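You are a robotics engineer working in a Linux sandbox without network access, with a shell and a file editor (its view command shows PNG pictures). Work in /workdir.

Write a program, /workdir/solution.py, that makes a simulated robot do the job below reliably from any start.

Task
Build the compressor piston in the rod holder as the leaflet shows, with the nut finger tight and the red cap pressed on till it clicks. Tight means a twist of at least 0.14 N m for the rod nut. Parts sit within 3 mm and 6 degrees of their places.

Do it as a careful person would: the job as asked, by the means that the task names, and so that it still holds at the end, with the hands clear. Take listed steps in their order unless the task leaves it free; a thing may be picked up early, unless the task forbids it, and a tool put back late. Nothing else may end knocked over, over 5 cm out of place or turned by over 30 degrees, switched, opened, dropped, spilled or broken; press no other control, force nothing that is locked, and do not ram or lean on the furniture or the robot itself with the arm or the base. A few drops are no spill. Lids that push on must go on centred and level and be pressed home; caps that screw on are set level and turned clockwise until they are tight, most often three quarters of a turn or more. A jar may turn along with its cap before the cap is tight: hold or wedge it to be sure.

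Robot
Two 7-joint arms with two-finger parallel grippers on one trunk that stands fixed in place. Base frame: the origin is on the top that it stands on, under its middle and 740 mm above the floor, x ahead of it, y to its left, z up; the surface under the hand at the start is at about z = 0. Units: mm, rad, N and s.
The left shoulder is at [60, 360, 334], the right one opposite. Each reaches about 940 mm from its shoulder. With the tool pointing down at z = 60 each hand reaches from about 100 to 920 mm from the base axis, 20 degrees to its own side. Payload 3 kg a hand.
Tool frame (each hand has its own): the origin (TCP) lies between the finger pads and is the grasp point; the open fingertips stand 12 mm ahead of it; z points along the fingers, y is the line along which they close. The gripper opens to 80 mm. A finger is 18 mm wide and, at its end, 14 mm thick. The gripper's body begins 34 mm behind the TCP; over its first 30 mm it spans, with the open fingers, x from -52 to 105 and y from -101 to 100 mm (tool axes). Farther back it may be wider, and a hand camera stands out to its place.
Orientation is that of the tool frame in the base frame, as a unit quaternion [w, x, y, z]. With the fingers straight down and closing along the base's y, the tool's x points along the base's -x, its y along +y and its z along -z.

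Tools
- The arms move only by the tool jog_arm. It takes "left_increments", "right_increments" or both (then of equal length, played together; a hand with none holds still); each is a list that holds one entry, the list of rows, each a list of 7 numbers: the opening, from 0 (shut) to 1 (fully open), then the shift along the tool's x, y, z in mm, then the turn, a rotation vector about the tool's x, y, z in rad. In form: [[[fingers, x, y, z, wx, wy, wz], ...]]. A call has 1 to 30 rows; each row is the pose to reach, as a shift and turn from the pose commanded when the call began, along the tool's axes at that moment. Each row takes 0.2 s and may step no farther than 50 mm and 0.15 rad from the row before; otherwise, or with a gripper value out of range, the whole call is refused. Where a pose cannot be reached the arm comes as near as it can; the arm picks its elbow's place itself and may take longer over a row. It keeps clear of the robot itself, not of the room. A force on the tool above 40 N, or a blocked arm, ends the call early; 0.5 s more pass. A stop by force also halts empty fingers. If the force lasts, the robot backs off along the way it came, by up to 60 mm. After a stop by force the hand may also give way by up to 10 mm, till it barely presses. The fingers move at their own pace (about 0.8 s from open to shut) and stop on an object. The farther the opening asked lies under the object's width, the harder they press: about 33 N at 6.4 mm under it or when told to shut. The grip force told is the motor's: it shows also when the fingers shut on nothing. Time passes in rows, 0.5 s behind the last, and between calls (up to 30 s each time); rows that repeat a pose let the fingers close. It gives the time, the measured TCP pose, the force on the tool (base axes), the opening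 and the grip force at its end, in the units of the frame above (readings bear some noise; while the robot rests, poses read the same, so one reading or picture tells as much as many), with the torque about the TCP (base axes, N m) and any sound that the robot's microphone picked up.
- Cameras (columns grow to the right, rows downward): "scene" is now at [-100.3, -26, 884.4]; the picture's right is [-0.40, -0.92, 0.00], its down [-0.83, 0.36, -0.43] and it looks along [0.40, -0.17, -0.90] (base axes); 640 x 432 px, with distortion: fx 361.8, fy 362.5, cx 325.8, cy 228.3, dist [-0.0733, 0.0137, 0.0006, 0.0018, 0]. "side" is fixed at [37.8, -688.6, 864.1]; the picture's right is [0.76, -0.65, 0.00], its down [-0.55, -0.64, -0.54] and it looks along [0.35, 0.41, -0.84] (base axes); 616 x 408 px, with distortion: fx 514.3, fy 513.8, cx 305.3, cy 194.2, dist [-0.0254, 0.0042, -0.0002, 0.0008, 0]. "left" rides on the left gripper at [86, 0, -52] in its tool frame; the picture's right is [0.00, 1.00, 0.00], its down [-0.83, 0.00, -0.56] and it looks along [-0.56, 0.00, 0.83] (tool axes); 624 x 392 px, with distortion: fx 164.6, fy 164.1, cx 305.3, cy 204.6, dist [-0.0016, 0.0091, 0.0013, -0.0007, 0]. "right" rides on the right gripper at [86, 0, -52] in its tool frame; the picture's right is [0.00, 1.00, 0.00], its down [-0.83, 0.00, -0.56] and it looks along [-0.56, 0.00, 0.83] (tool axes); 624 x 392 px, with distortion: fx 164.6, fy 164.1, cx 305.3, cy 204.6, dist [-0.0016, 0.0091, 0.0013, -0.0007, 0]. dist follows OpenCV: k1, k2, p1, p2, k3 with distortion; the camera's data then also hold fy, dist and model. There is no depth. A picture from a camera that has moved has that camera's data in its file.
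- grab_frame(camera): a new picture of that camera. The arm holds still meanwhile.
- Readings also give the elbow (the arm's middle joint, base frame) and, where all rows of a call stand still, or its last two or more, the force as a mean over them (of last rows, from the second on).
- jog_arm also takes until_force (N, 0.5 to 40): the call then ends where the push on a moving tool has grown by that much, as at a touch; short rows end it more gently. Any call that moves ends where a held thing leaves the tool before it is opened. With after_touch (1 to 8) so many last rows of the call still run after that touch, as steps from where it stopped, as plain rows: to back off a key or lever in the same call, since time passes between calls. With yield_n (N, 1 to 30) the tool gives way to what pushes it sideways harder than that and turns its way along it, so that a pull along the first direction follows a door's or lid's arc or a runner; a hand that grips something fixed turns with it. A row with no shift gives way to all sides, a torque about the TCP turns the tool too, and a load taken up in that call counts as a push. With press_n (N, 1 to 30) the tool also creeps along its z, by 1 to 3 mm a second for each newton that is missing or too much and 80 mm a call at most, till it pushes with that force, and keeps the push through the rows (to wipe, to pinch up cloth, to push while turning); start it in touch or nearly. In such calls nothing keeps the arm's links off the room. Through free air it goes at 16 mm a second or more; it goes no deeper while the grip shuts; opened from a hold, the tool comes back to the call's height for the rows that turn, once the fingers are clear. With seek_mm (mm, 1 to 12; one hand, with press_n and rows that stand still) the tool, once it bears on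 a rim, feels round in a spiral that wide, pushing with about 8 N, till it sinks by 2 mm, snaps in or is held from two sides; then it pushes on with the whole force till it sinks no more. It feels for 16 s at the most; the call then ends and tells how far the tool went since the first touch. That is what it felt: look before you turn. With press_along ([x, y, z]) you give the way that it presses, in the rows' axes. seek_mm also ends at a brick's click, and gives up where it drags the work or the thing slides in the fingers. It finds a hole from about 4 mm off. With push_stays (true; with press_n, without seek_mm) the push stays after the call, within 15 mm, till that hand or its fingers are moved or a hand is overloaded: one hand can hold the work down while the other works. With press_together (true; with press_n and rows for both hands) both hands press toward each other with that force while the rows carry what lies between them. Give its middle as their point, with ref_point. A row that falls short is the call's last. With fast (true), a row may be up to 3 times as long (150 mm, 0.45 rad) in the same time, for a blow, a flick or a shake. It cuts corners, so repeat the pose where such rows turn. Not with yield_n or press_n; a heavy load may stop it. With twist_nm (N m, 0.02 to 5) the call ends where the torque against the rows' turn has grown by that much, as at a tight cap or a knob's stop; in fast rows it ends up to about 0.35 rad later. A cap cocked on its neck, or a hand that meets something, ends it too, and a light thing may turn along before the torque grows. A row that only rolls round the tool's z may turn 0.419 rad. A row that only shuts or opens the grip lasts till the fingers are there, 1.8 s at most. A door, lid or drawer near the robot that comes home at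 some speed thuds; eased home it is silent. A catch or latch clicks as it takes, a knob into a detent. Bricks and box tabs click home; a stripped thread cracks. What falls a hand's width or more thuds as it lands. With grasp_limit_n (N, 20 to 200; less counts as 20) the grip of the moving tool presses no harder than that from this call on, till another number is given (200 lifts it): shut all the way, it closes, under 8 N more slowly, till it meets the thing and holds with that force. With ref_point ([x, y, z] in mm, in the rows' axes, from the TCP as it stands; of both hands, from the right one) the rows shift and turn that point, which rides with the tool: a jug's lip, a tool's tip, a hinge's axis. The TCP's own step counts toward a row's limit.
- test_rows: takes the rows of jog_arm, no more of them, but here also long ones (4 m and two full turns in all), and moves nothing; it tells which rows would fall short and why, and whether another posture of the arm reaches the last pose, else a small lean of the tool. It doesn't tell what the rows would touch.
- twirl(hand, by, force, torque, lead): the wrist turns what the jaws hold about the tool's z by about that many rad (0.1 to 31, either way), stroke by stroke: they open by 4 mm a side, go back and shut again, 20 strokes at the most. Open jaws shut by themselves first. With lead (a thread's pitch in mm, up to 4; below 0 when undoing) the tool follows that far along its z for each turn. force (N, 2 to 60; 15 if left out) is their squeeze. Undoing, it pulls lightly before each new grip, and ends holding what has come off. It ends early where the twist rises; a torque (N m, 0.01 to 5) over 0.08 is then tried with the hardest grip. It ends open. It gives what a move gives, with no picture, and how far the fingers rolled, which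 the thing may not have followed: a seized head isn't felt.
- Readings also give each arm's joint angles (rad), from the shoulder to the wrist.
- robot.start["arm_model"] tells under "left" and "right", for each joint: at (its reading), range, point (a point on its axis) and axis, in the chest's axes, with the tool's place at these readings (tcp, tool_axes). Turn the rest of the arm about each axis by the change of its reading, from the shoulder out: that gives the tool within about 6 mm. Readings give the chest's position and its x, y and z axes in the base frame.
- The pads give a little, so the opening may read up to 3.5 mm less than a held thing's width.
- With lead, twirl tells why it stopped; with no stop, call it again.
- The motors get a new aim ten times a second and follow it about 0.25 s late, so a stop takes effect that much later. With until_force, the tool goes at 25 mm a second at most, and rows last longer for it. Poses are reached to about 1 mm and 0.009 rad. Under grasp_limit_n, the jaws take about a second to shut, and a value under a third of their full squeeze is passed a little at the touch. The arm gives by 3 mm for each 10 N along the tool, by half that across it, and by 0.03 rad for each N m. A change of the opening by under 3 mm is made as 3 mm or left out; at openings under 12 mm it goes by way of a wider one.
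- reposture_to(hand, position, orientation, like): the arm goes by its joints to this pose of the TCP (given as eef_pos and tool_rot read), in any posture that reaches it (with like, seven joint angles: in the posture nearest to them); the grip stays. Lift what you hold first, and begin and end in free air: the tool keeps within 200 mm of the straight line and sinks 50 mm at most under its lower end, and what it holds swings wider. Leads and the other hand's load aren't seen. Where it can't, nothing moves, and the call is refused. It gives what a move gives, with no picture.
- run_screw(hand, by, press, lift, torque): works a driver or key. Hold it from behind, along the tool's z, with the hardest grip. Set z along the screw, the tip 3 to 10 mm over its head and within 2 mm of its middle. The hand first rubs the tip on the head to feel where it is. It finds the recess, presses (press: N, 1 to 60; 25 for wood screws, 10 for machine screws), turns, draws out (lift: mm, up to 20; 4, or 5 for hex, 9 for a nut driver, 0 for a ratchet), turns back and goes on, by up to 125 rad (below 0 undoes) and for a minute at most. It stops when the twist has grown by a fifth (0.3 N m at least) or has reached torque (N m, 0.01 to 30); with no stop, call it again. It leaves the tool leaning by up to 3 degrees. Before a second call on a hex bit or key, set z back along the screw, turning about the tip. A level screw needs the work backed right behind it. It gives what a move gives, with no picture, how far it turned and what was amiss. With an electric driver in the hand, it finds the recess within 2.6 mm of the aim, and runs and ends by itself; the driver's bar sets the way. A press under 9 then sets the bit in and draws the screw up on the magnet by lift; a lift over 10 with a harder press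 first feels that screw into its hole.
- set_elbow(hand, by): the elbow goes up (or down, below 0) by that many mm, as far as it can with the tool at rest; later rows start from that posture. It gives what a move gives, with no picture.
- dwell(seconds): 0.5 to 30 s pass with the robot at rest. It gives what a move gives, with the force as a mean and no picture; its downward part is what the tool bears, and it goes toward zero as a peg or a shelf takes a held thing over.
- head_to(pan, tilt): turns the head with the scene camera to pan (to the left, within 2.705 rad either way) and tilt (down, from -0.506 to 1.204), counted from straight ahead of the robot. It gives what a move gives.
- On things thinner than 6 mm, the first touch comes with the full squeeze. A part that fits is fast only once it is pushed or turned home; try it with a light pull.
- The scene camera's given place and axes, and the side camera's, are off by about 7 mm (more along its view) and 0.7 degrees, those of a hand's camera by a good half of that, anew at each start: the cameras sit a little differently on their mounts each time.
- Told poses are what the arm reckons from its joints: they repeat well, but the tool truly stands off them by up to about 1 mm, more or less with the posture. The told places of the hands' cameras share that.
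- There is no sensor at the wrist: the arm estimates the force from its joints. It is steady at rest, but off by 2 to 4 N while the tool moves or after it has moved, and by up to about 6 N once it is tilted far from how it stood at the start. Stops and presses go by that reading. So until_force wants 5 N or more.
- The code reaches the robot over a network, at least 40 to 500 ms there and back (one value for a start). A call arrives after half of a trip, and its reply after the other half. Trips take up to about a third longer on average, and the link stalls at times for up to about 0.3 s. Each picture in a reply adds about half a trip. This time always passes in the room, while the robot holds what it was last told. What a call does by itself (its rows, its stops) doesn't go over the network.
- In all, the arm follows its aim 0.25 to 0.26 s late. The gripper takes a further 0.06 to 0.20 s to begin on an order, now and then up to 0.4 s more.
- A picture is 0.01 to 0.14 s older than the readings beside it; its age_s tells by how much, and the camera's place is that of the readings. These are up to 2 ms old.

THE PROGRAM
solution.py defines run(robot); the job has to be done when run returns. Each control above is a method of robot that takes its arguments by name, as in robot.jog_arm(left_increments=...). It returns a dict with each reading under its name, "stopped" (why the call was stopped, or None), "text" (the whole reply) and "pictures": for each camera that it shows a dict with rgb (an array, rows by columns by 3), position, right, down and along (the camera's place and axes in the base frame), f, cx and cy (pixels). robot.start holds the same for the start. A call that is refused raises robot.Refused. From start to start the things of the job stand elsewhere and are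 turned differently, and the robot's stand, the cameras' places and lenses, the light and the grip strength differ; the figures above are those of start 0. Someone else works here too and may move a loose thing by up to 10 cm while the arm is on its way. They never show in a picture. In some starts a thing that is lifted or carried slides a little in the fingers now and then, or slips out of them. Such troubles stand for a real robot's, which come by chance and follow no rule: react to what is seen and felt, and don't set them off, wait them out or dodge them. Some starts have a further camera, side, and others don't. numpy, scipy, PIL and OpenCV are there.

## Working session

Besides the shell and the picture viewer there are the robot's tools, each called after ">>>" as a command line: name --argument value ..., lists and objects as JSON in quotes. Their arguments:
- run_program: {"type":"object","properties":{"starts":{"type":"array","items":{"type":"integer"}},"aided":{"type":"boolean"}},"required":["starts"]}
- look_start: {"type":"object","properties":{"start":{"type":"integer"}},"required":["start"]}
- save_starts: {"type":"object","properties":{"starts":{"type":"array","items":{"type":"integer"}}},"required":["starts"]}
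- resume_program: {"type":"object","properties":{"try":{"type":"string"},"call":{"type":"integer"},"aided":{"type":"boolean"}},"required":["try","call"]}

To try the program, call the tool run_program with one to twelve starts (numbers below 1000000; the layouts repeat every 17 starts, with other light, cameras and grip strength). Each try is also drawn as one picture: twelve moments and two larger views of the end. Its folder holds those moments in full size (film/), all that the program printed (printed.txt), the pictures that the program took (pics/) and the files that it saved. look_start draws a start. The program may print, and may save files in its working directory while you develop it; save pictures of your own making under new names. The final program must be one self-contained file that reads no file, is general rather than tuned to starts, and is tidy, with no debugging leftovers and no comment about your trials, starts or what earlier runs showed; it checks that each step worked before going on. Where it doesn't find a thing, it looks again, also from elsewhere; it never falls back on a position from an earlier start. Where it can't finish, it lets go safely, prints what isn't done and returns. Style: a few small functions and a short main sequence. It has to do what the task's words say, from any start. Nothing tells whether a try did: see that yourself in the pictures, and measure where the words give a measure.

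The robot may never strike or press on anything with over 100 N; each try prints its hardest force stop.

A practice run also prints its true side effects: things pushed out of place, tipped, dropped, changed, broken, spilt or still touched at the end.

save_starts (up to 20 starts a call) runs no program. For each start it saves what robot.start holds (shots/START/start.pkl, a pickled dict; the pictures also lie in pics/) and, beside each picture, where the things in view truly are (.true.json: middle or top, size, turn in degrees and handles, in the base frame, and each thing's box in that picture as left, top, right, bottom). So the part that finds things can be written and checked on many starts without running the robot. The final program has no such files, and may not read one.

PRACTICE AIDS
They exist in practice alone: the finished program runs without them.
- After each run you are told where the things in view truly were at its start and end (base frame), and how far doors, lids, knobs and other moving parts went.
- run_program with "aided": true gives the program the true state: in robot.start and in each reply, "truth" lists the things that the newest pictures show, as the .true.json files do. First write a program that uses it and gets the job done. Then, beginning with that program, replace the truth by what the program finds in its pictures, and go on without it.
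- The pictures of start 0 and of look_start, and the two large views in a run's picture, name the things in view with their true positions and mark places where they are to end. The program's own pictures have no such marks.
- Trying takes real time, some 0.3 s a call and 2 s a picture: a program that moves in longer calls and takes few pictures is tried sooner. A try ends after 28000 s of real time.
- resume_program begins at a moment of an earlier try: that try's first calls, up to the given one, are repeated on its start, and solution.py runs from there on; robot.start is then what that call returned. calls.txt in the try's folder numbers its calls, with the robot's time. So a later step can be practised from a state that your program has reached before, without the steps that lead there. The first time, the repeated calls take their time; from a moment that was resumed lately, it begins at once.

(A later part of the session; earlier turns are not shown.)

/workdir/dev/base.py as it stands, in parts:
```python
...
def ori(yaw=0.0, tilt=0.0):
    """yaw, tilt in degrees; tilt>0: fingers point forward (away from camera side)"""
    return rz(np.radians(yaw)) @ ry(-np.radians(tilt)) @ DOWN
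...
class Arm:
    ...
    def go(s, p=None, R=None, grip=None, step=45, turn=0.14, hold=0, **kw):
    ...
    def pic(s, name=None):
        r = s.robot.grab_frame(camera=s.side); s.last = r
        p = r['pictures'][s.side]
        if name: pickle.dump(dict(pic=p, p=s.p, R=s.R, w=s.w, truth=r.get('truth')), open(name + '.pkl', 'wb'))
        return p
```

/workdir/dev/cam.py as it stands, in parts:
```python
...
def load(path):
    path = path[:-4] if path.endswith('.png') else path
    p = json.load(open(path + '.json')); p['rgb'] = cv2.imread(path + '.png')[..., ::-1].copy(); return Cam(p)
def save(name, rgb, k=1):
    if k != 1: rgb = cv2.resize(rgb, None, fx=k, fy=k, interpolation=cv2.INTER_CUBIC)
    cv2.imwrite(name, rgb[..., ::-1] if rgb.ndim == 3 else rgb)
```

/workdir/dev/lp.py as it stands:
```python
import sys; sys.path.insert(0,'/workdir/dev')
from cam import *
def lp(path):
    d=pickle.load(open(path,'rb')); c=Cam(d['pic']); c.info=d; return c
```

View /workdir/v/a.png

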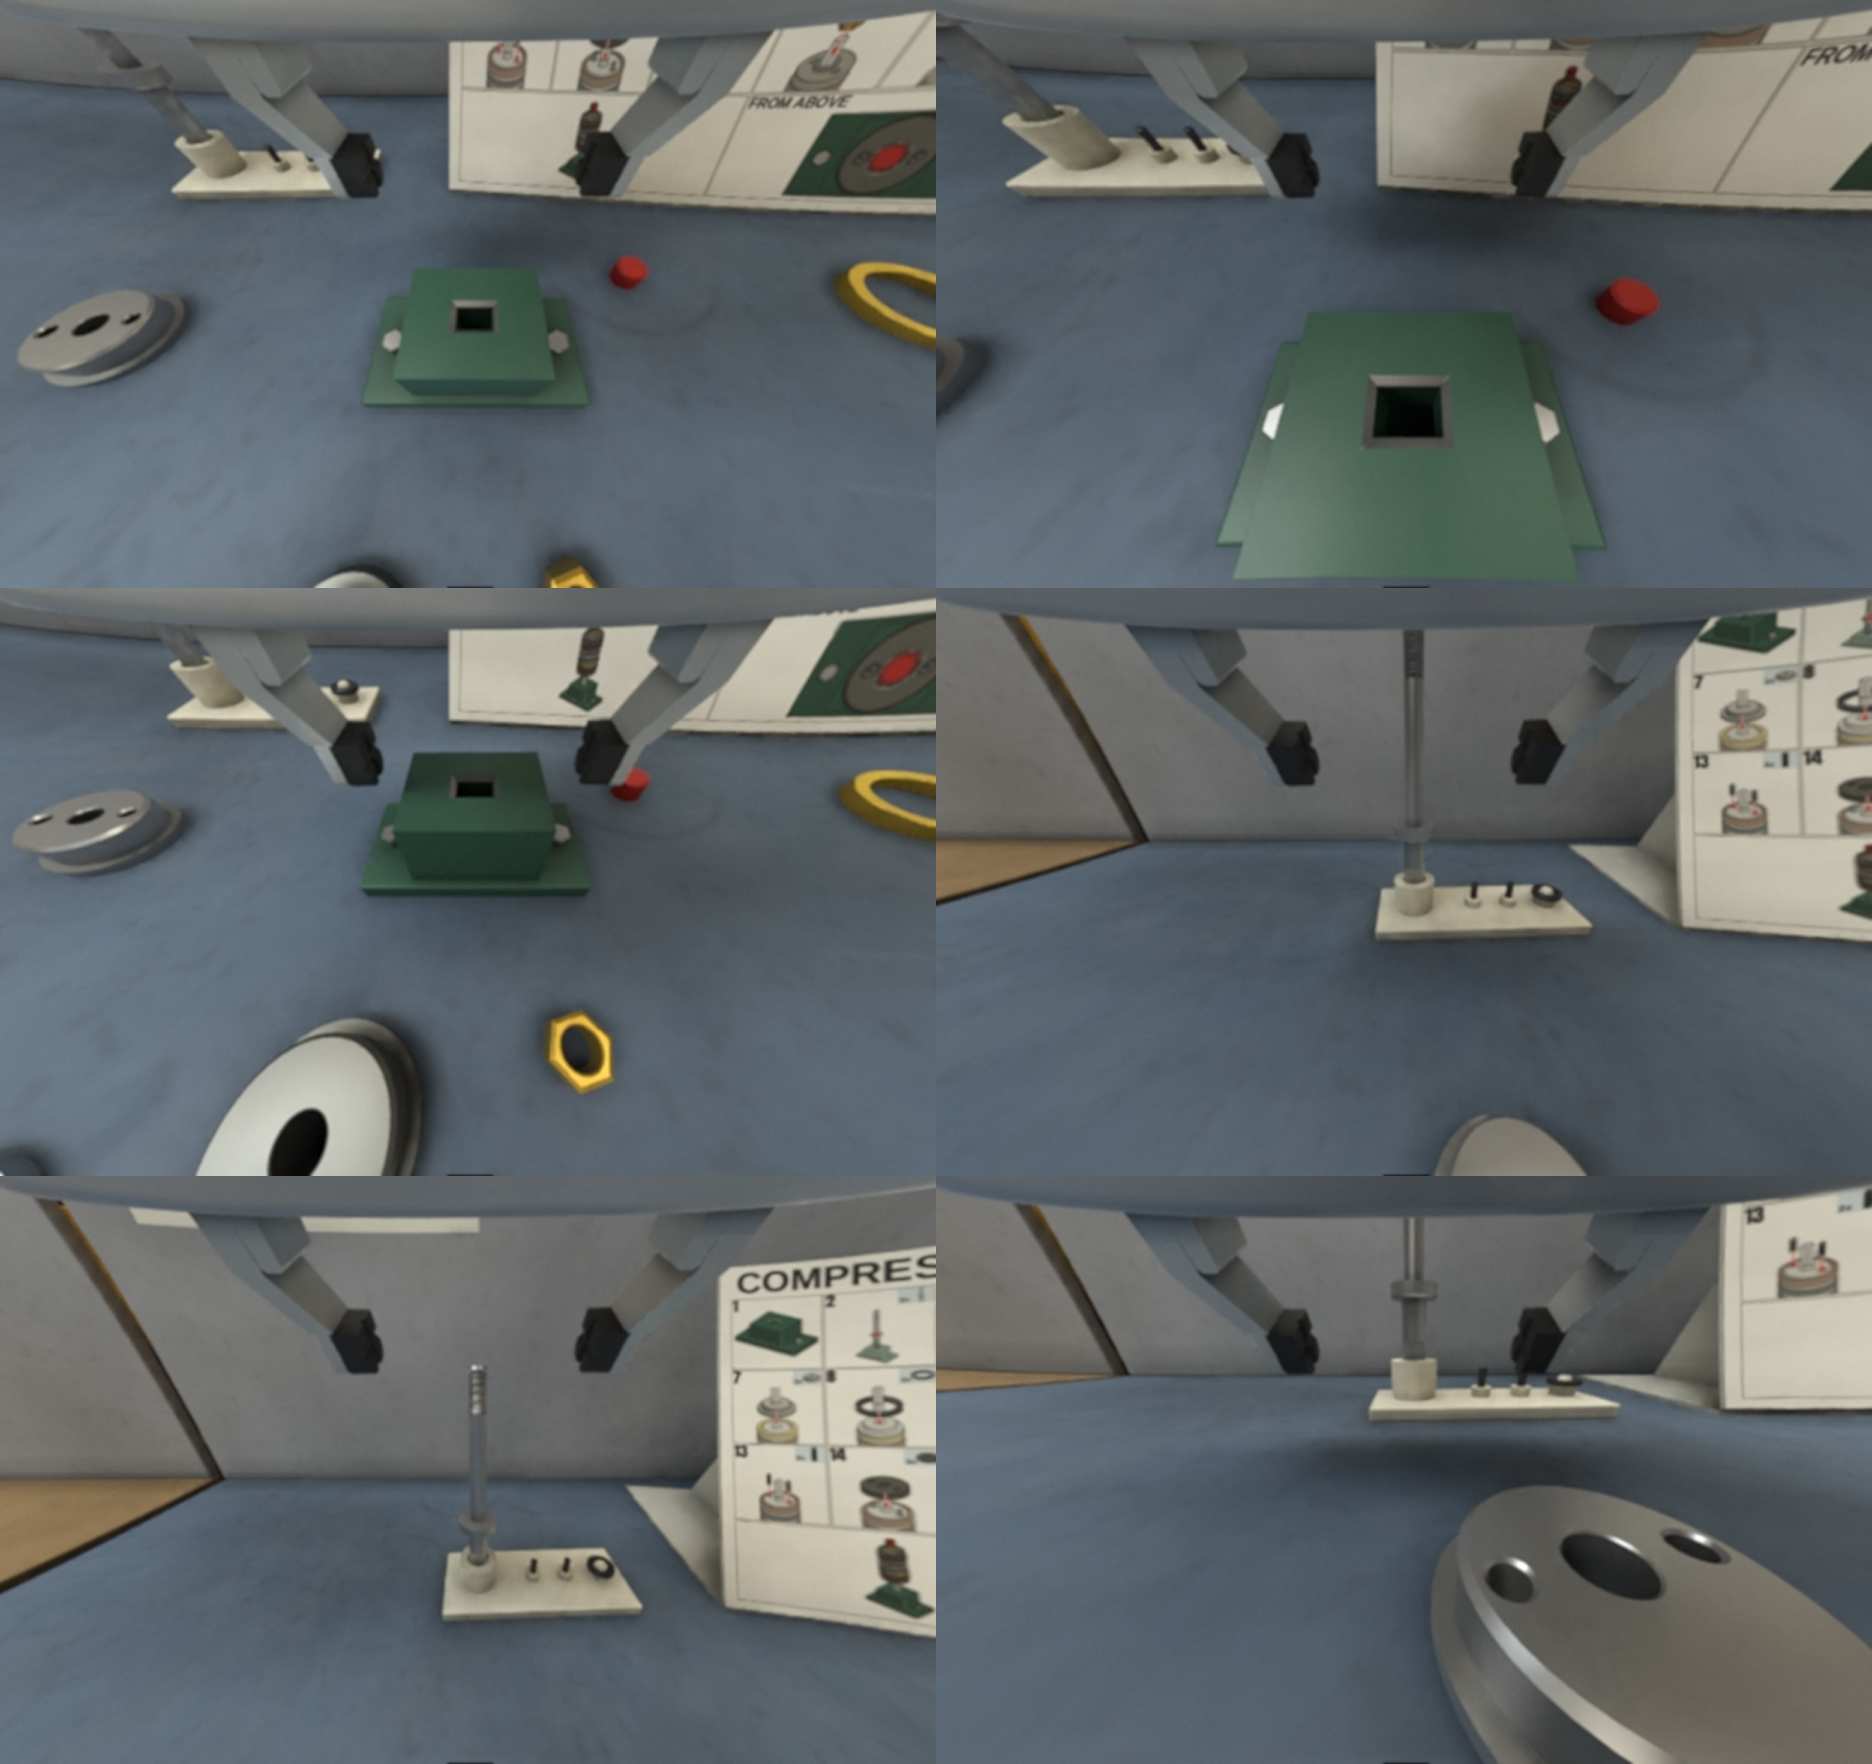

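View /workdir/v/b.png

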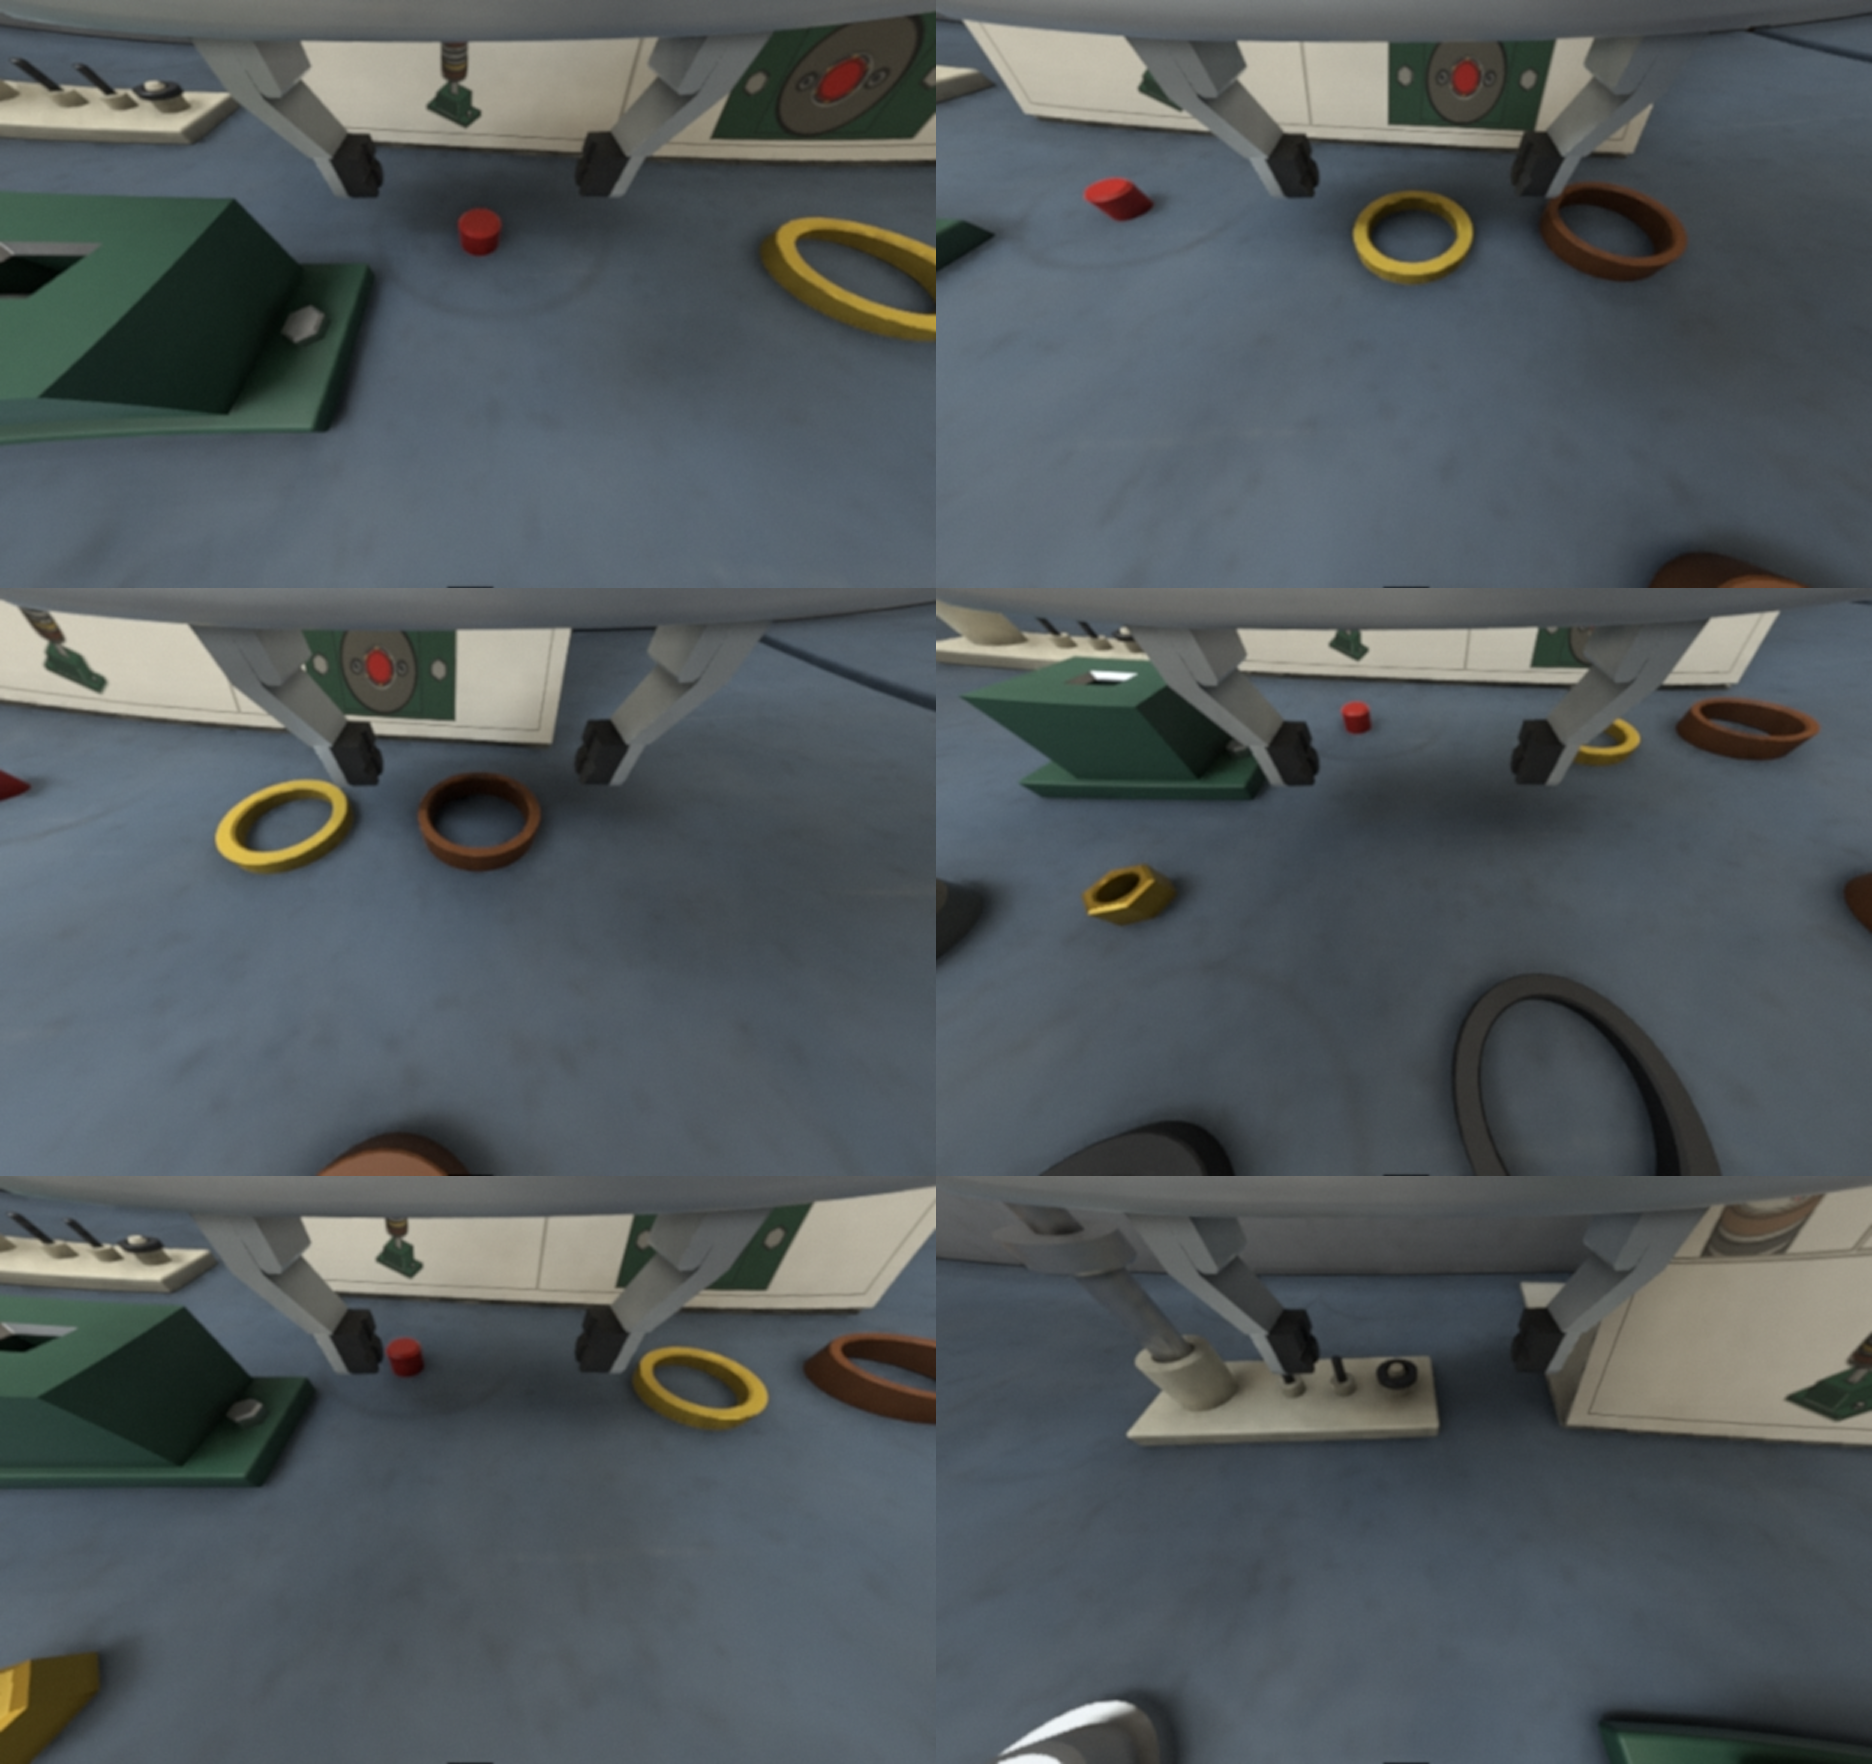

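View /workdir/v/c.png

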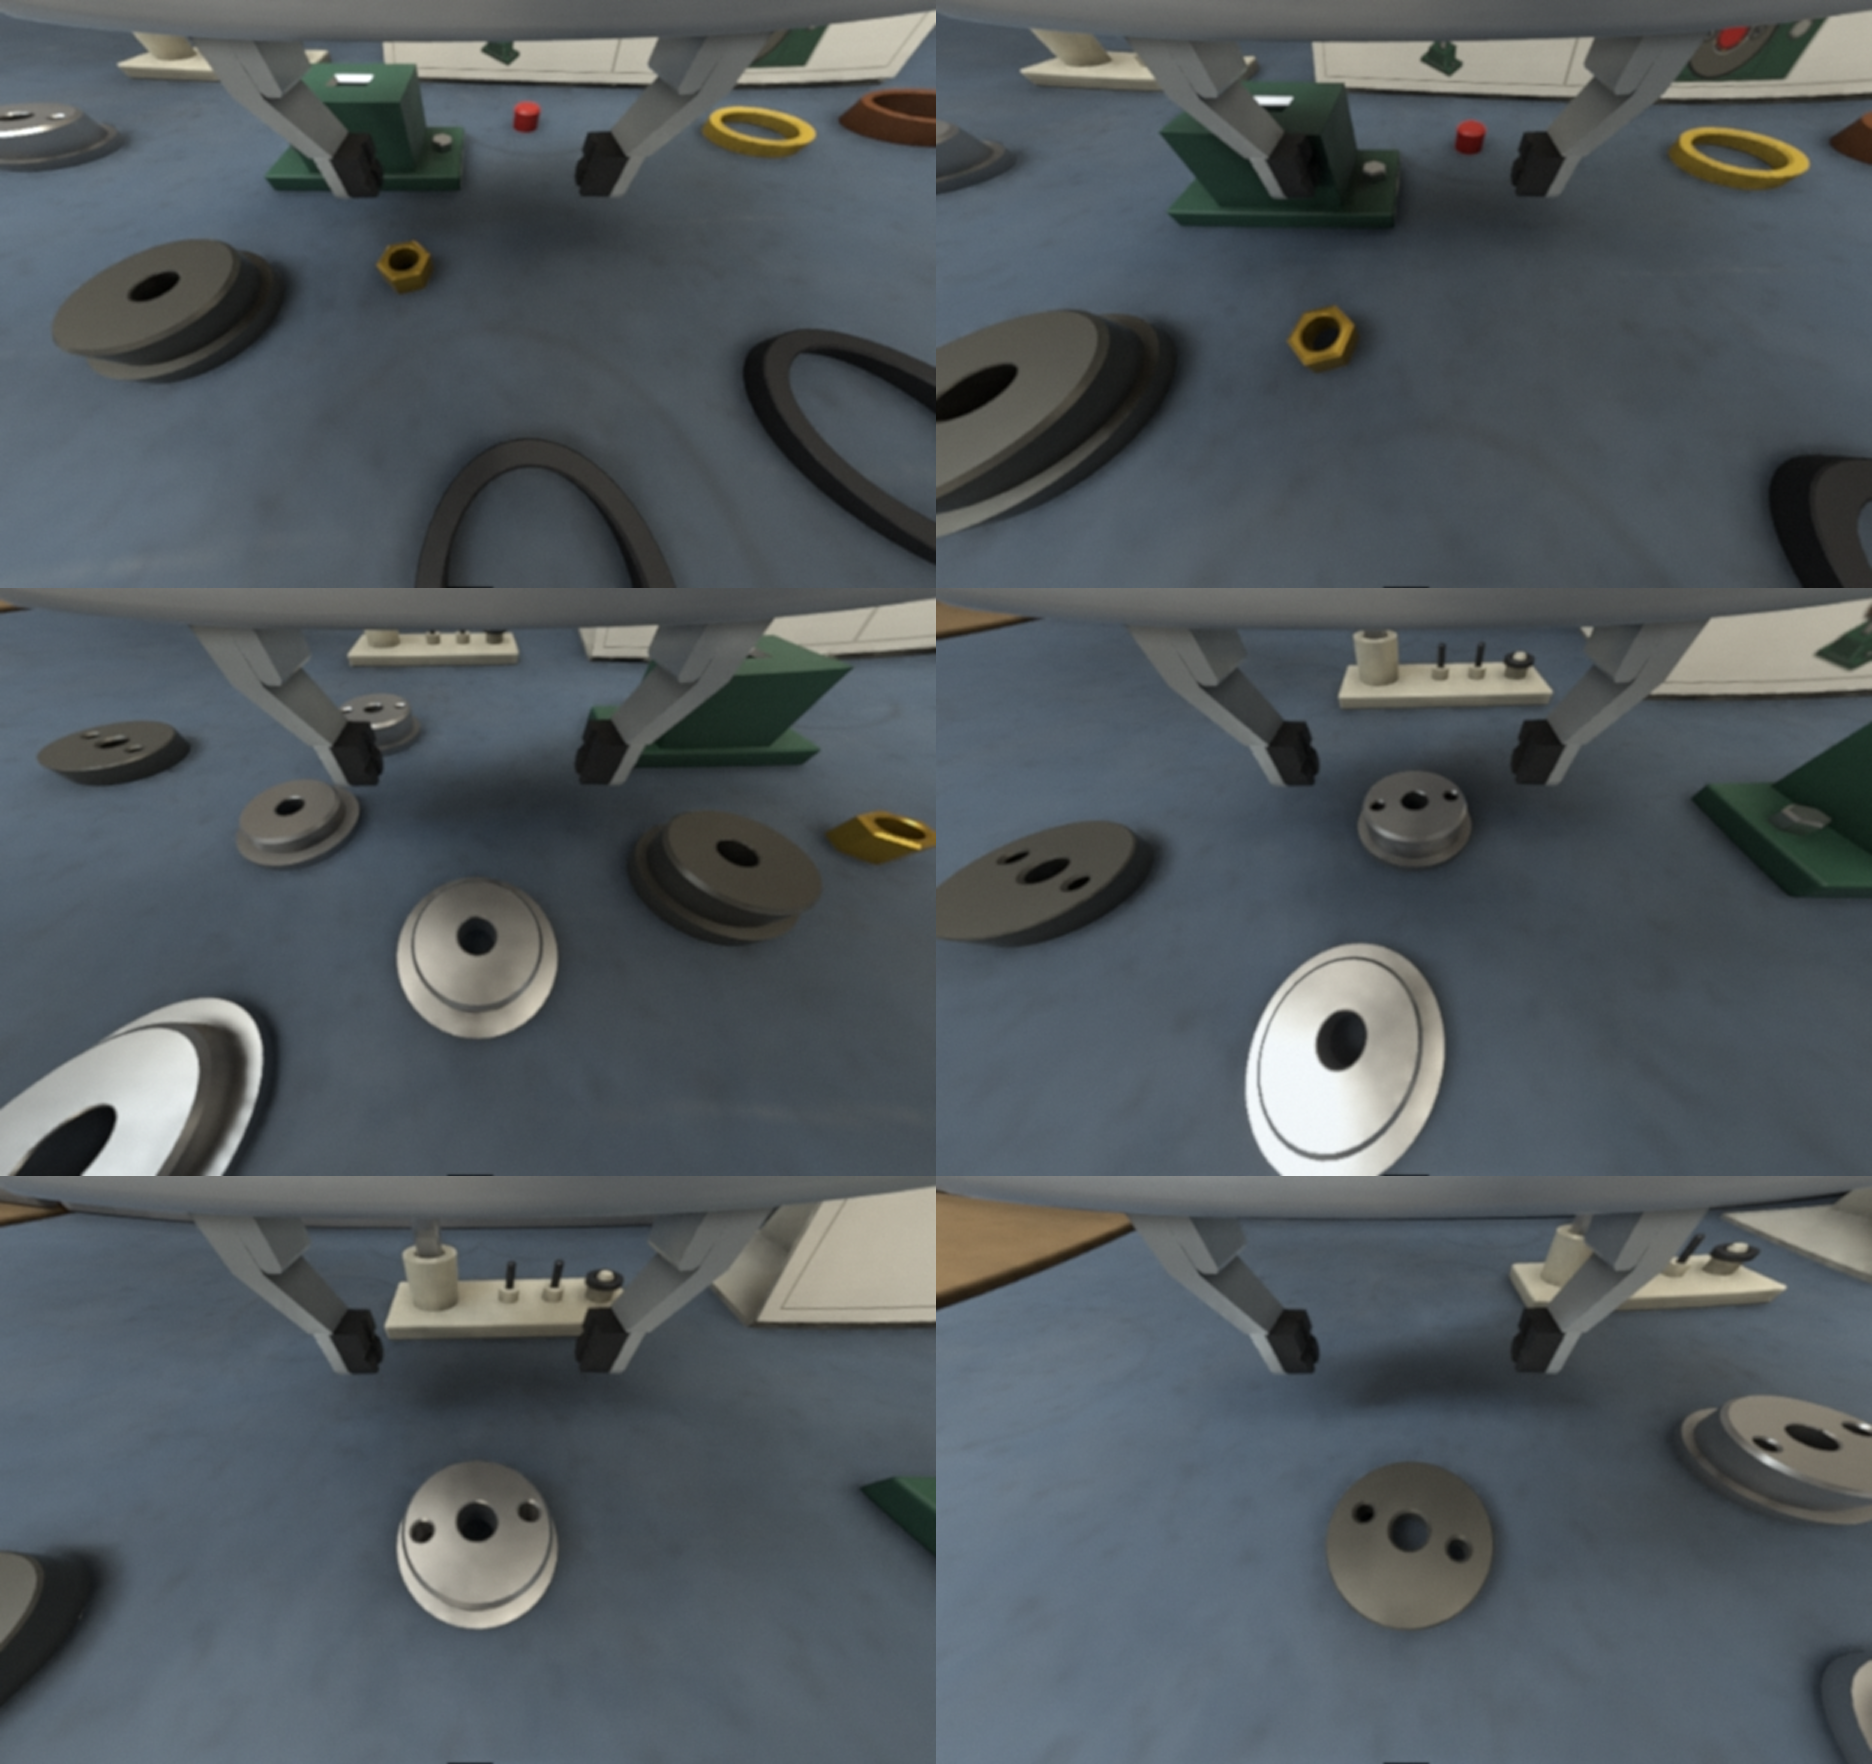

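```bash
cd /workdir && sed -n 28,58p runs/003_start0/calls.txt | tr '\n' ';'; cat > dev/kin.py <<'EOF'
def fk(model, q):
    """points on the axes, axes, tcp, tool rotation (chest frame)"""
    R, t = np.eye(3), np.zeros(3); P, A = [], []
    for p, a, q0, qi in zip(model['point'], model['axis'], model['at'], q):
        p = R @ np.array(p) + t; a = R @ np.array(a); a /= np.linalg.norm(a)
        P.append(p); A.append(a)
        Ri = Rot.from_rotvec(a * (qi - q0)).as_matrix()
        R, t = Ri @ R, Ri @ (t - p) + p
    return np.array(P), np.array(A), R @ np.array(model['tcp']) + t, R @ np.array(model['tool_axes']).T
EOF
python3 - <<'EOF'
import pickle, numpy as np
from scipy.spatial.transform import Rotation as Rot
exec(open('dev/kin.py').read())
np.set_printoptions(precision=3,suppress=True,linewidth=150)
for i in (0,1):
  s=pickle.load(open(f'shots/{i}/start.pkl','rb'))
  for side in ('left','right'):
    P,A,t,R=fk(s['arm_model'][side],np.zeros(7)); print(side); print(np.hstack([P,A])); print(t); print(R)
m=pickle.load(open(f'shots/0/start.pkl','rb'))['arm_model']['right']
for q in ([-0.984, -0.442, 1.447, 2.831, 2.114, 0.199, -1.524],[-1.093, 0.188, 0.518, 2.615, -1.127, -0.134, 0.67]):
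    P,A,t,R=fk(m,q); print(t+[0,0,334],P[3]+[0,0,334])
EOF
cat > dev/e1.py <<'EOF'
def run(robot):
    L, A = Arm(robot, 'left'), Arm(robot, 'right')
    A.go([450, -100, 330], ori(0, 0), hold=1)
    # left camera looks toward -y at the right hand
    for k, (p, R) in enumerate([([430, 130, 400], ori(-90, 56)), ([380, 130, 400], ori(-90, 56)), ([430, 110, 330], ori(-90, 56))]):
        L.go([L.cp[0], 200, L.cp[2]])
        L.go(p, R, hold=1); L.pic(f'hand{k}')
        print(L.r['text'])
    L.go([430, 200, 400])
    A.go(R=ori(-90, 0), hold=1)
    L.go([450, 60, 400], hold=1); L.pic('hand3'); print(L.r['text'])
    L.go([450, 200, 400])
    A.go(R=ori(0, 0), hold=1)
    A.go(R=ori(90, 0), hold=1)
    L.go([450, 30, 400], hold=1); L.pic('hand4'); print(L.r['text'])
    L.go([450, 200, 400])
    for rows in ([[1, 0, 0, 0, 0, 0, 0]], [[1, 0, 0, 900, 0, 0, 0]]):
        r = robot.test_rows(right_increments=[rows]); print(r)
EOF
cat dev/base.py dev/e1.py > solution.py
```

```text
28 28.9 s jog_arm;29 30.1 s jog_arm;30 31.4 s jog_arm;31 31.4 s grab_frame;32 32.5 s jog_arm;33 33.9 s jog_arm;34 35.4 s jog_arm;35 35.5 s grab_frame;36 36.9 s jog_arm;37 38.2 s jog_arm;38 39.4 s jog_arm;39 39.4 s grab_frame;40 40.4 s jog_arm;41 42.9 s jog_arm;42 44.1 s jog_arm;43 44.1 s grab_frame;44 45.3 s jog_arm;45 45.4 s grab_frame;46 46.4 s jog_arm;47 47.6 s jog_arm;48 48.8 s jog_arm;49 48.8 s grab_frame;50 50.3 s jog_arm;51 50.3 s grab_frame;52 51.4 s jog_arm;53 53.1 s jog_arm;54 54.3 s jog_arm;55 54.4 s grab_frame;56 55.9 s jog_arm;57 56.0 s grab_frame;58 57.0 s jog_arm;left
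[[ 60.    360.      0.      0.      0.     -1.   ]
 [ 60.    360.      0.     -0.      1.      0.   ]
 [ 60.032 359.992 316.049   0.     -0.     -1.   ]
 [142.473 360.019 316.087  -0.      1.      0.   ]
 [ 60.006 359.974 700.144   0.     -0.     -1.   ]
 [ 60.006 359.974 700.144  -0.      1.      0.   ]
 [-27.99  359.936 807.128   0.     -0.     -1.   ]]
[-27.976 359.988 907.128]
[[ 1. -0. -0.]
 [ 0.  1.  0.]
 [ 0. -0.  1.]]
right
[[  60.    -360.       0.       0.       0.       1.   ]
 [  60.    -360.       0.       0.       1.       0.   ]
 [  59.991 -360.029  316.028    0.      -0.       1.   ]
 [ 142.495 -359.973  316.021    0.       1.      -0.   ]
 [  59.947 -359.971  700.035   -0.       0.       1.   ]
 [  59.947 -359.971  700.035   -0.       1.      -0.   ]
 [ -27.981 -359.979  807.089   -0.       0.       1.   ]]
[ -28.033 -359.985  907.089]
[[ 1. -0. -0.]
 [ 0.  1.  0.]
 [ 0. -0.  1.]]
left
[[ 60.    360.      0.      0.      0.     -1.   ]
 [ 60.    360.      0.     -0.      1.      0.   ]
 [ 60.043 359.963 316.053   0.      0.     -1.   ]
 [142.528 359.978 315.976  -0.      1.     -0.   ]
 [ 60.013 360.043 699.912  -0.     -0.     -1.   ]
 [ 60.013 360.043 699.912   0.      1.     -0.   ]
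 [-28.017 359.996 806.989  -0.     -0.     -1.   ]]
[-27.94  359.968 906.989]
[[ 1.  0.  0.]
 [-0.  1.  0.]
 [-0. -0.  1.]]
right
[[  60.    -360.       0.       0.       0.       1.   ]
 [  60.    -360.       0.      -0.       1.       0.   ]
 [  59.996 -359.981  316.081   -0.      -0.       1.   ]
 [ 142.457 -360.018  316.073   -0.       1.       0.   ]
 [  59.931 -359.982  700.058   -0.       0.       1.   ]
 [  59.931 -359.982  700.058   -0.       1.       0.   ]
 [ -28.07  -359.994  807.059   -0.      -0.       1.   ]]
[ -28.065 -359.998  907.059]
[[ 1.  0. -0.]
 [-0.  1. -0.]
 [ 0.  0.  1.]]
[ 419.77  -329.82   149.377] [  58.382 -209.73   623.982]
[ 511.83  -512.482  149.726] [ 155.813 -456.155  631.065]
```

>>> run_program --starts '[0]'

```text
start 0: the program ran to its end; ended at 29 s after 22 calls; force stops 0; side effects: none; picture: runs/004_start0/film.png
truly, at the start (base frame, mm): piston rod middle [528.0, 51.0, 103.0], turned -88.0 degrees; bottom plate middle [250.0, -138.0, 10.0], turned -68.0 degrees; rider band middle [255.0, -507.0, 6.0], turned -111.0 degrees; ring carrier middle [222.0, -47.0, 7.0], turned -96.0 degrees; scraper ring middle [389.0, -435.0, 4.0], turned -71.0 degrees; ring carrier middle [178.0, 35.0, 7.0], turned -78.0 degrees; sealing ring middle [179.0, -260.0, 4.0], turned -81.0 degrees; ring carrier middle [282.0, 39.0, 7.0], turned -114.0 degrees; sealing ring middle [213.0, -360.0, 4.0], turned -95.0 degrees; band carrier middle [369.0, 21.0, 9.0], turned -79.0 degrees; rider band middle [390.0, -526.0, 6.0], turned -98.0 degrees; dowel pin middle [529.0, 1.0, 21.0], turned -88.0 degrees; dowel pin middle [531.0, -29.0, 21.0], turned -88.0 degrees; top plate middle [336.0, 162.0, 5.0], turned -111.0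 degrees; rod washer middle [532.0, -61.0, 20.0], turned -88.0 degrees; rod nut middle [269.0, -215.0, 6.0], turned -104.0 degrees
truly, at the end (base frame, mm): piston rod middle [528.0, 51.0, 103.0], turned -88.0 degrees; bottom plate middle [250.0, -138.0, 10.0], turned -68.0 degrees; rider band middle [255.0, -507.0, 6.0], turned -111.0 degrees; ring carrier middle [222.0, -47.0, 7.0], turned -96.0 degrees; scraper ring middle [389.0, -435.0, 4.0], turned -71.0 degrees; ring carrier middle [178.0, 35.0, 7.0], turned -78.0 degrees; sealing ring middle [179.0, -260.0, 4.0], turned -81.0 degrees; ring carrier middle [282.0, 39.0, 7.0], turned -114.0 degrees; sealing ring middle [213.0, -360.0, 4.0], turned -95.0 degrees; band carrier middle [369.0, 21.0, 9.0], turned -79.0 degrees; rider band middle [390.0, -526.0, 6.0], turned -98.0 degrees; top plate middle [336.0, 162.0, 5.0], turned -111.0 degrees; rod washer middle [532.0, -61.0, 20.0], turned -88.0 degrees; rod nut middle [269.0, -215.0, 6.0], turned -104.0 degrees; thread cap middle [411.0, -281.0, 7.0], turned -85.0 degrees; setting block middle [529.0, -1.0, 18.0], turned -88.0 degrees
ue: [-0.06, 0.12, 0.1]
right_gripper_width: 80.0
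right_grip_force: 0.2
right_joint angles: [0.065, -0.265, 0.497, 2.332, 0.145, 1.051, 0.476]
right_elbow: [44.8, -322.0, 658.1]
left joints allow a turn about the tool's z of: [3.142, -4.014]
chest position: [-0.1, -0.1, 333.9]
chest axes: [[1.0, -0.0002, 0.0], [0.0002, 1.0, 0.0], [0.0, 0.0, 1.0]]
head pan, tilt: [-0.41, 1.122]
time: 18.2
left_eef_pos: [450.3, 59.4, 400.1]
left_tool_rot: [0.332, 0.624, 0.624, -0.333]
left_ft_force: [-1.0, 1.4, 0.7]
left_ft_torque: [-0.27, 0.04, -0.01]
left_gripper_width: 80.0
left_grip_force: 0.1
left_joint angles: [1.426, -0.613, -0.86, 2.531, 0.684, 0.574, -1.538]
left_elbow: [102.0, 505.0, 622.9]
right_eef_pos: [450.4, -100.2, 330.3]
right_tool_rot: [0.0, 0.706, 0.708, -0.002]
right_ft_force: [0.9, 0.8, -0.4]
right_ft_torque: [-0.07, -0.02, -0.01]
right_gripper_width: 80.0
right_grip_force: 0.1
right_joint angles: [-0.166, -0.305, 0.71, 2.325, 0.223, 1.066, 1.979]
right_elbow: [34.1, -301.2, 654.1]
left joints allow a turn about the tool's z of: [3.316, -3.84]
chest position: [-0.1, -0.1, 333.9]
chest axes: [[1.0, -0.0001, 0.0], [0.0001, 1.0, 0.0], [0.0, 0.0, 1.0]]
head pan, tilt: [-0.41, 1.122]
time: 27.6
left_eef_pos: [449.8, 29.9, 400.1]
left_tool_rot: [0.332, 0.624, 0.624, -0.332]
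left_ft_force: [-1.7, 0.2, 1.5]
left_ft_torque: [-0.05, -0.02, 0.16]
left_gripper_width: 80.0
left_grip_force: 0.0
left_joint angles: [1.517, -0.562, -0.88, 2.494, 0.737, 0.531, -1.541]
left_elbow: [117.0, 487.1, 628.9]
right_eef_pos: [450.2, -100.3, 330.1]
right_tool_rot: [-0.001, -0.706, 0.708, 0.0]
right_ft_force: [-1.0, 1.5, -0.3]
right_ft_torque: [-0.17, -0.1, 0.09]
right_gripper_width: 80.0
right_grip_force: 0.0
right_joint angles: [0.253, -0.243, 0.318, 2.332, 0.086, 1.045, -1.047]
right_elbow: [54.0, -335.0, 660.0]
left joints allow a turn about the tool's z of: [3.316, -3.84]
chest position: [-0.1, -0.1, 333.9]
chest axes: [[1.0, -0.0001, 0.0], [0.0001, 1.0, 0.0], [0.0, 0.0, 1.0]]
head pan, tilt: [-0.41, 1.122]
{'stopped': None, 'text': 'every row is in reach', 'every row is in reach': '', 'pictures': {}}
{'stopped': None, 'text': 'right hand would fall short: row 1 (row 1: joint 2 at its end (1 is at the shoulder); short by 184.0 mm and 0.0 rad; no clear posture reaches the last pose from here)', 'right hand would fall short': 'row 1 (row 1: joint 2 at its end (1 is at the shoulder); short by 184.0 mm and 0.0 rad; no clear posture reaches the last pose from here)', 'pictures': {}}
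```

```bash
cd /workdir && cat >> dev/lp.py <<'EOF'
def sheet(run,names,out,k=1.5,cols=2,flip=True):
    ims=[]
    for n in names:
        c=lp(f'/workdir/runs/{run}/{n}.pkl'); print(n,c.info['p'])
        ims.append(cv2.resize(c.rgb[::-1,::-1] if flip else c.rgb,None,fx=k,fy=k,interpolation=cv2.INTER_CUBIC))
    while len(ims)%cols: ims.append(ims[0]*0)
    save(out,np.vstack([np.hstack(ims[i:i+cols]) for i in range(0,len(ims),cols)]))
EOF
python3 - <<'EOF'
import sys; sys.path.insert(0,'dev')
from lp import *
sheet('004_start0',['hand0','hand1','hand3','hand4'],'v/a.png')
EOF
```

```text
hand0 [430.8 129.9 399.8]
hand1 [380.3 130.2 399.7]
hand3 [450.3  59.4 400.1]
hand4 [449.8  29.9 400.1]
```

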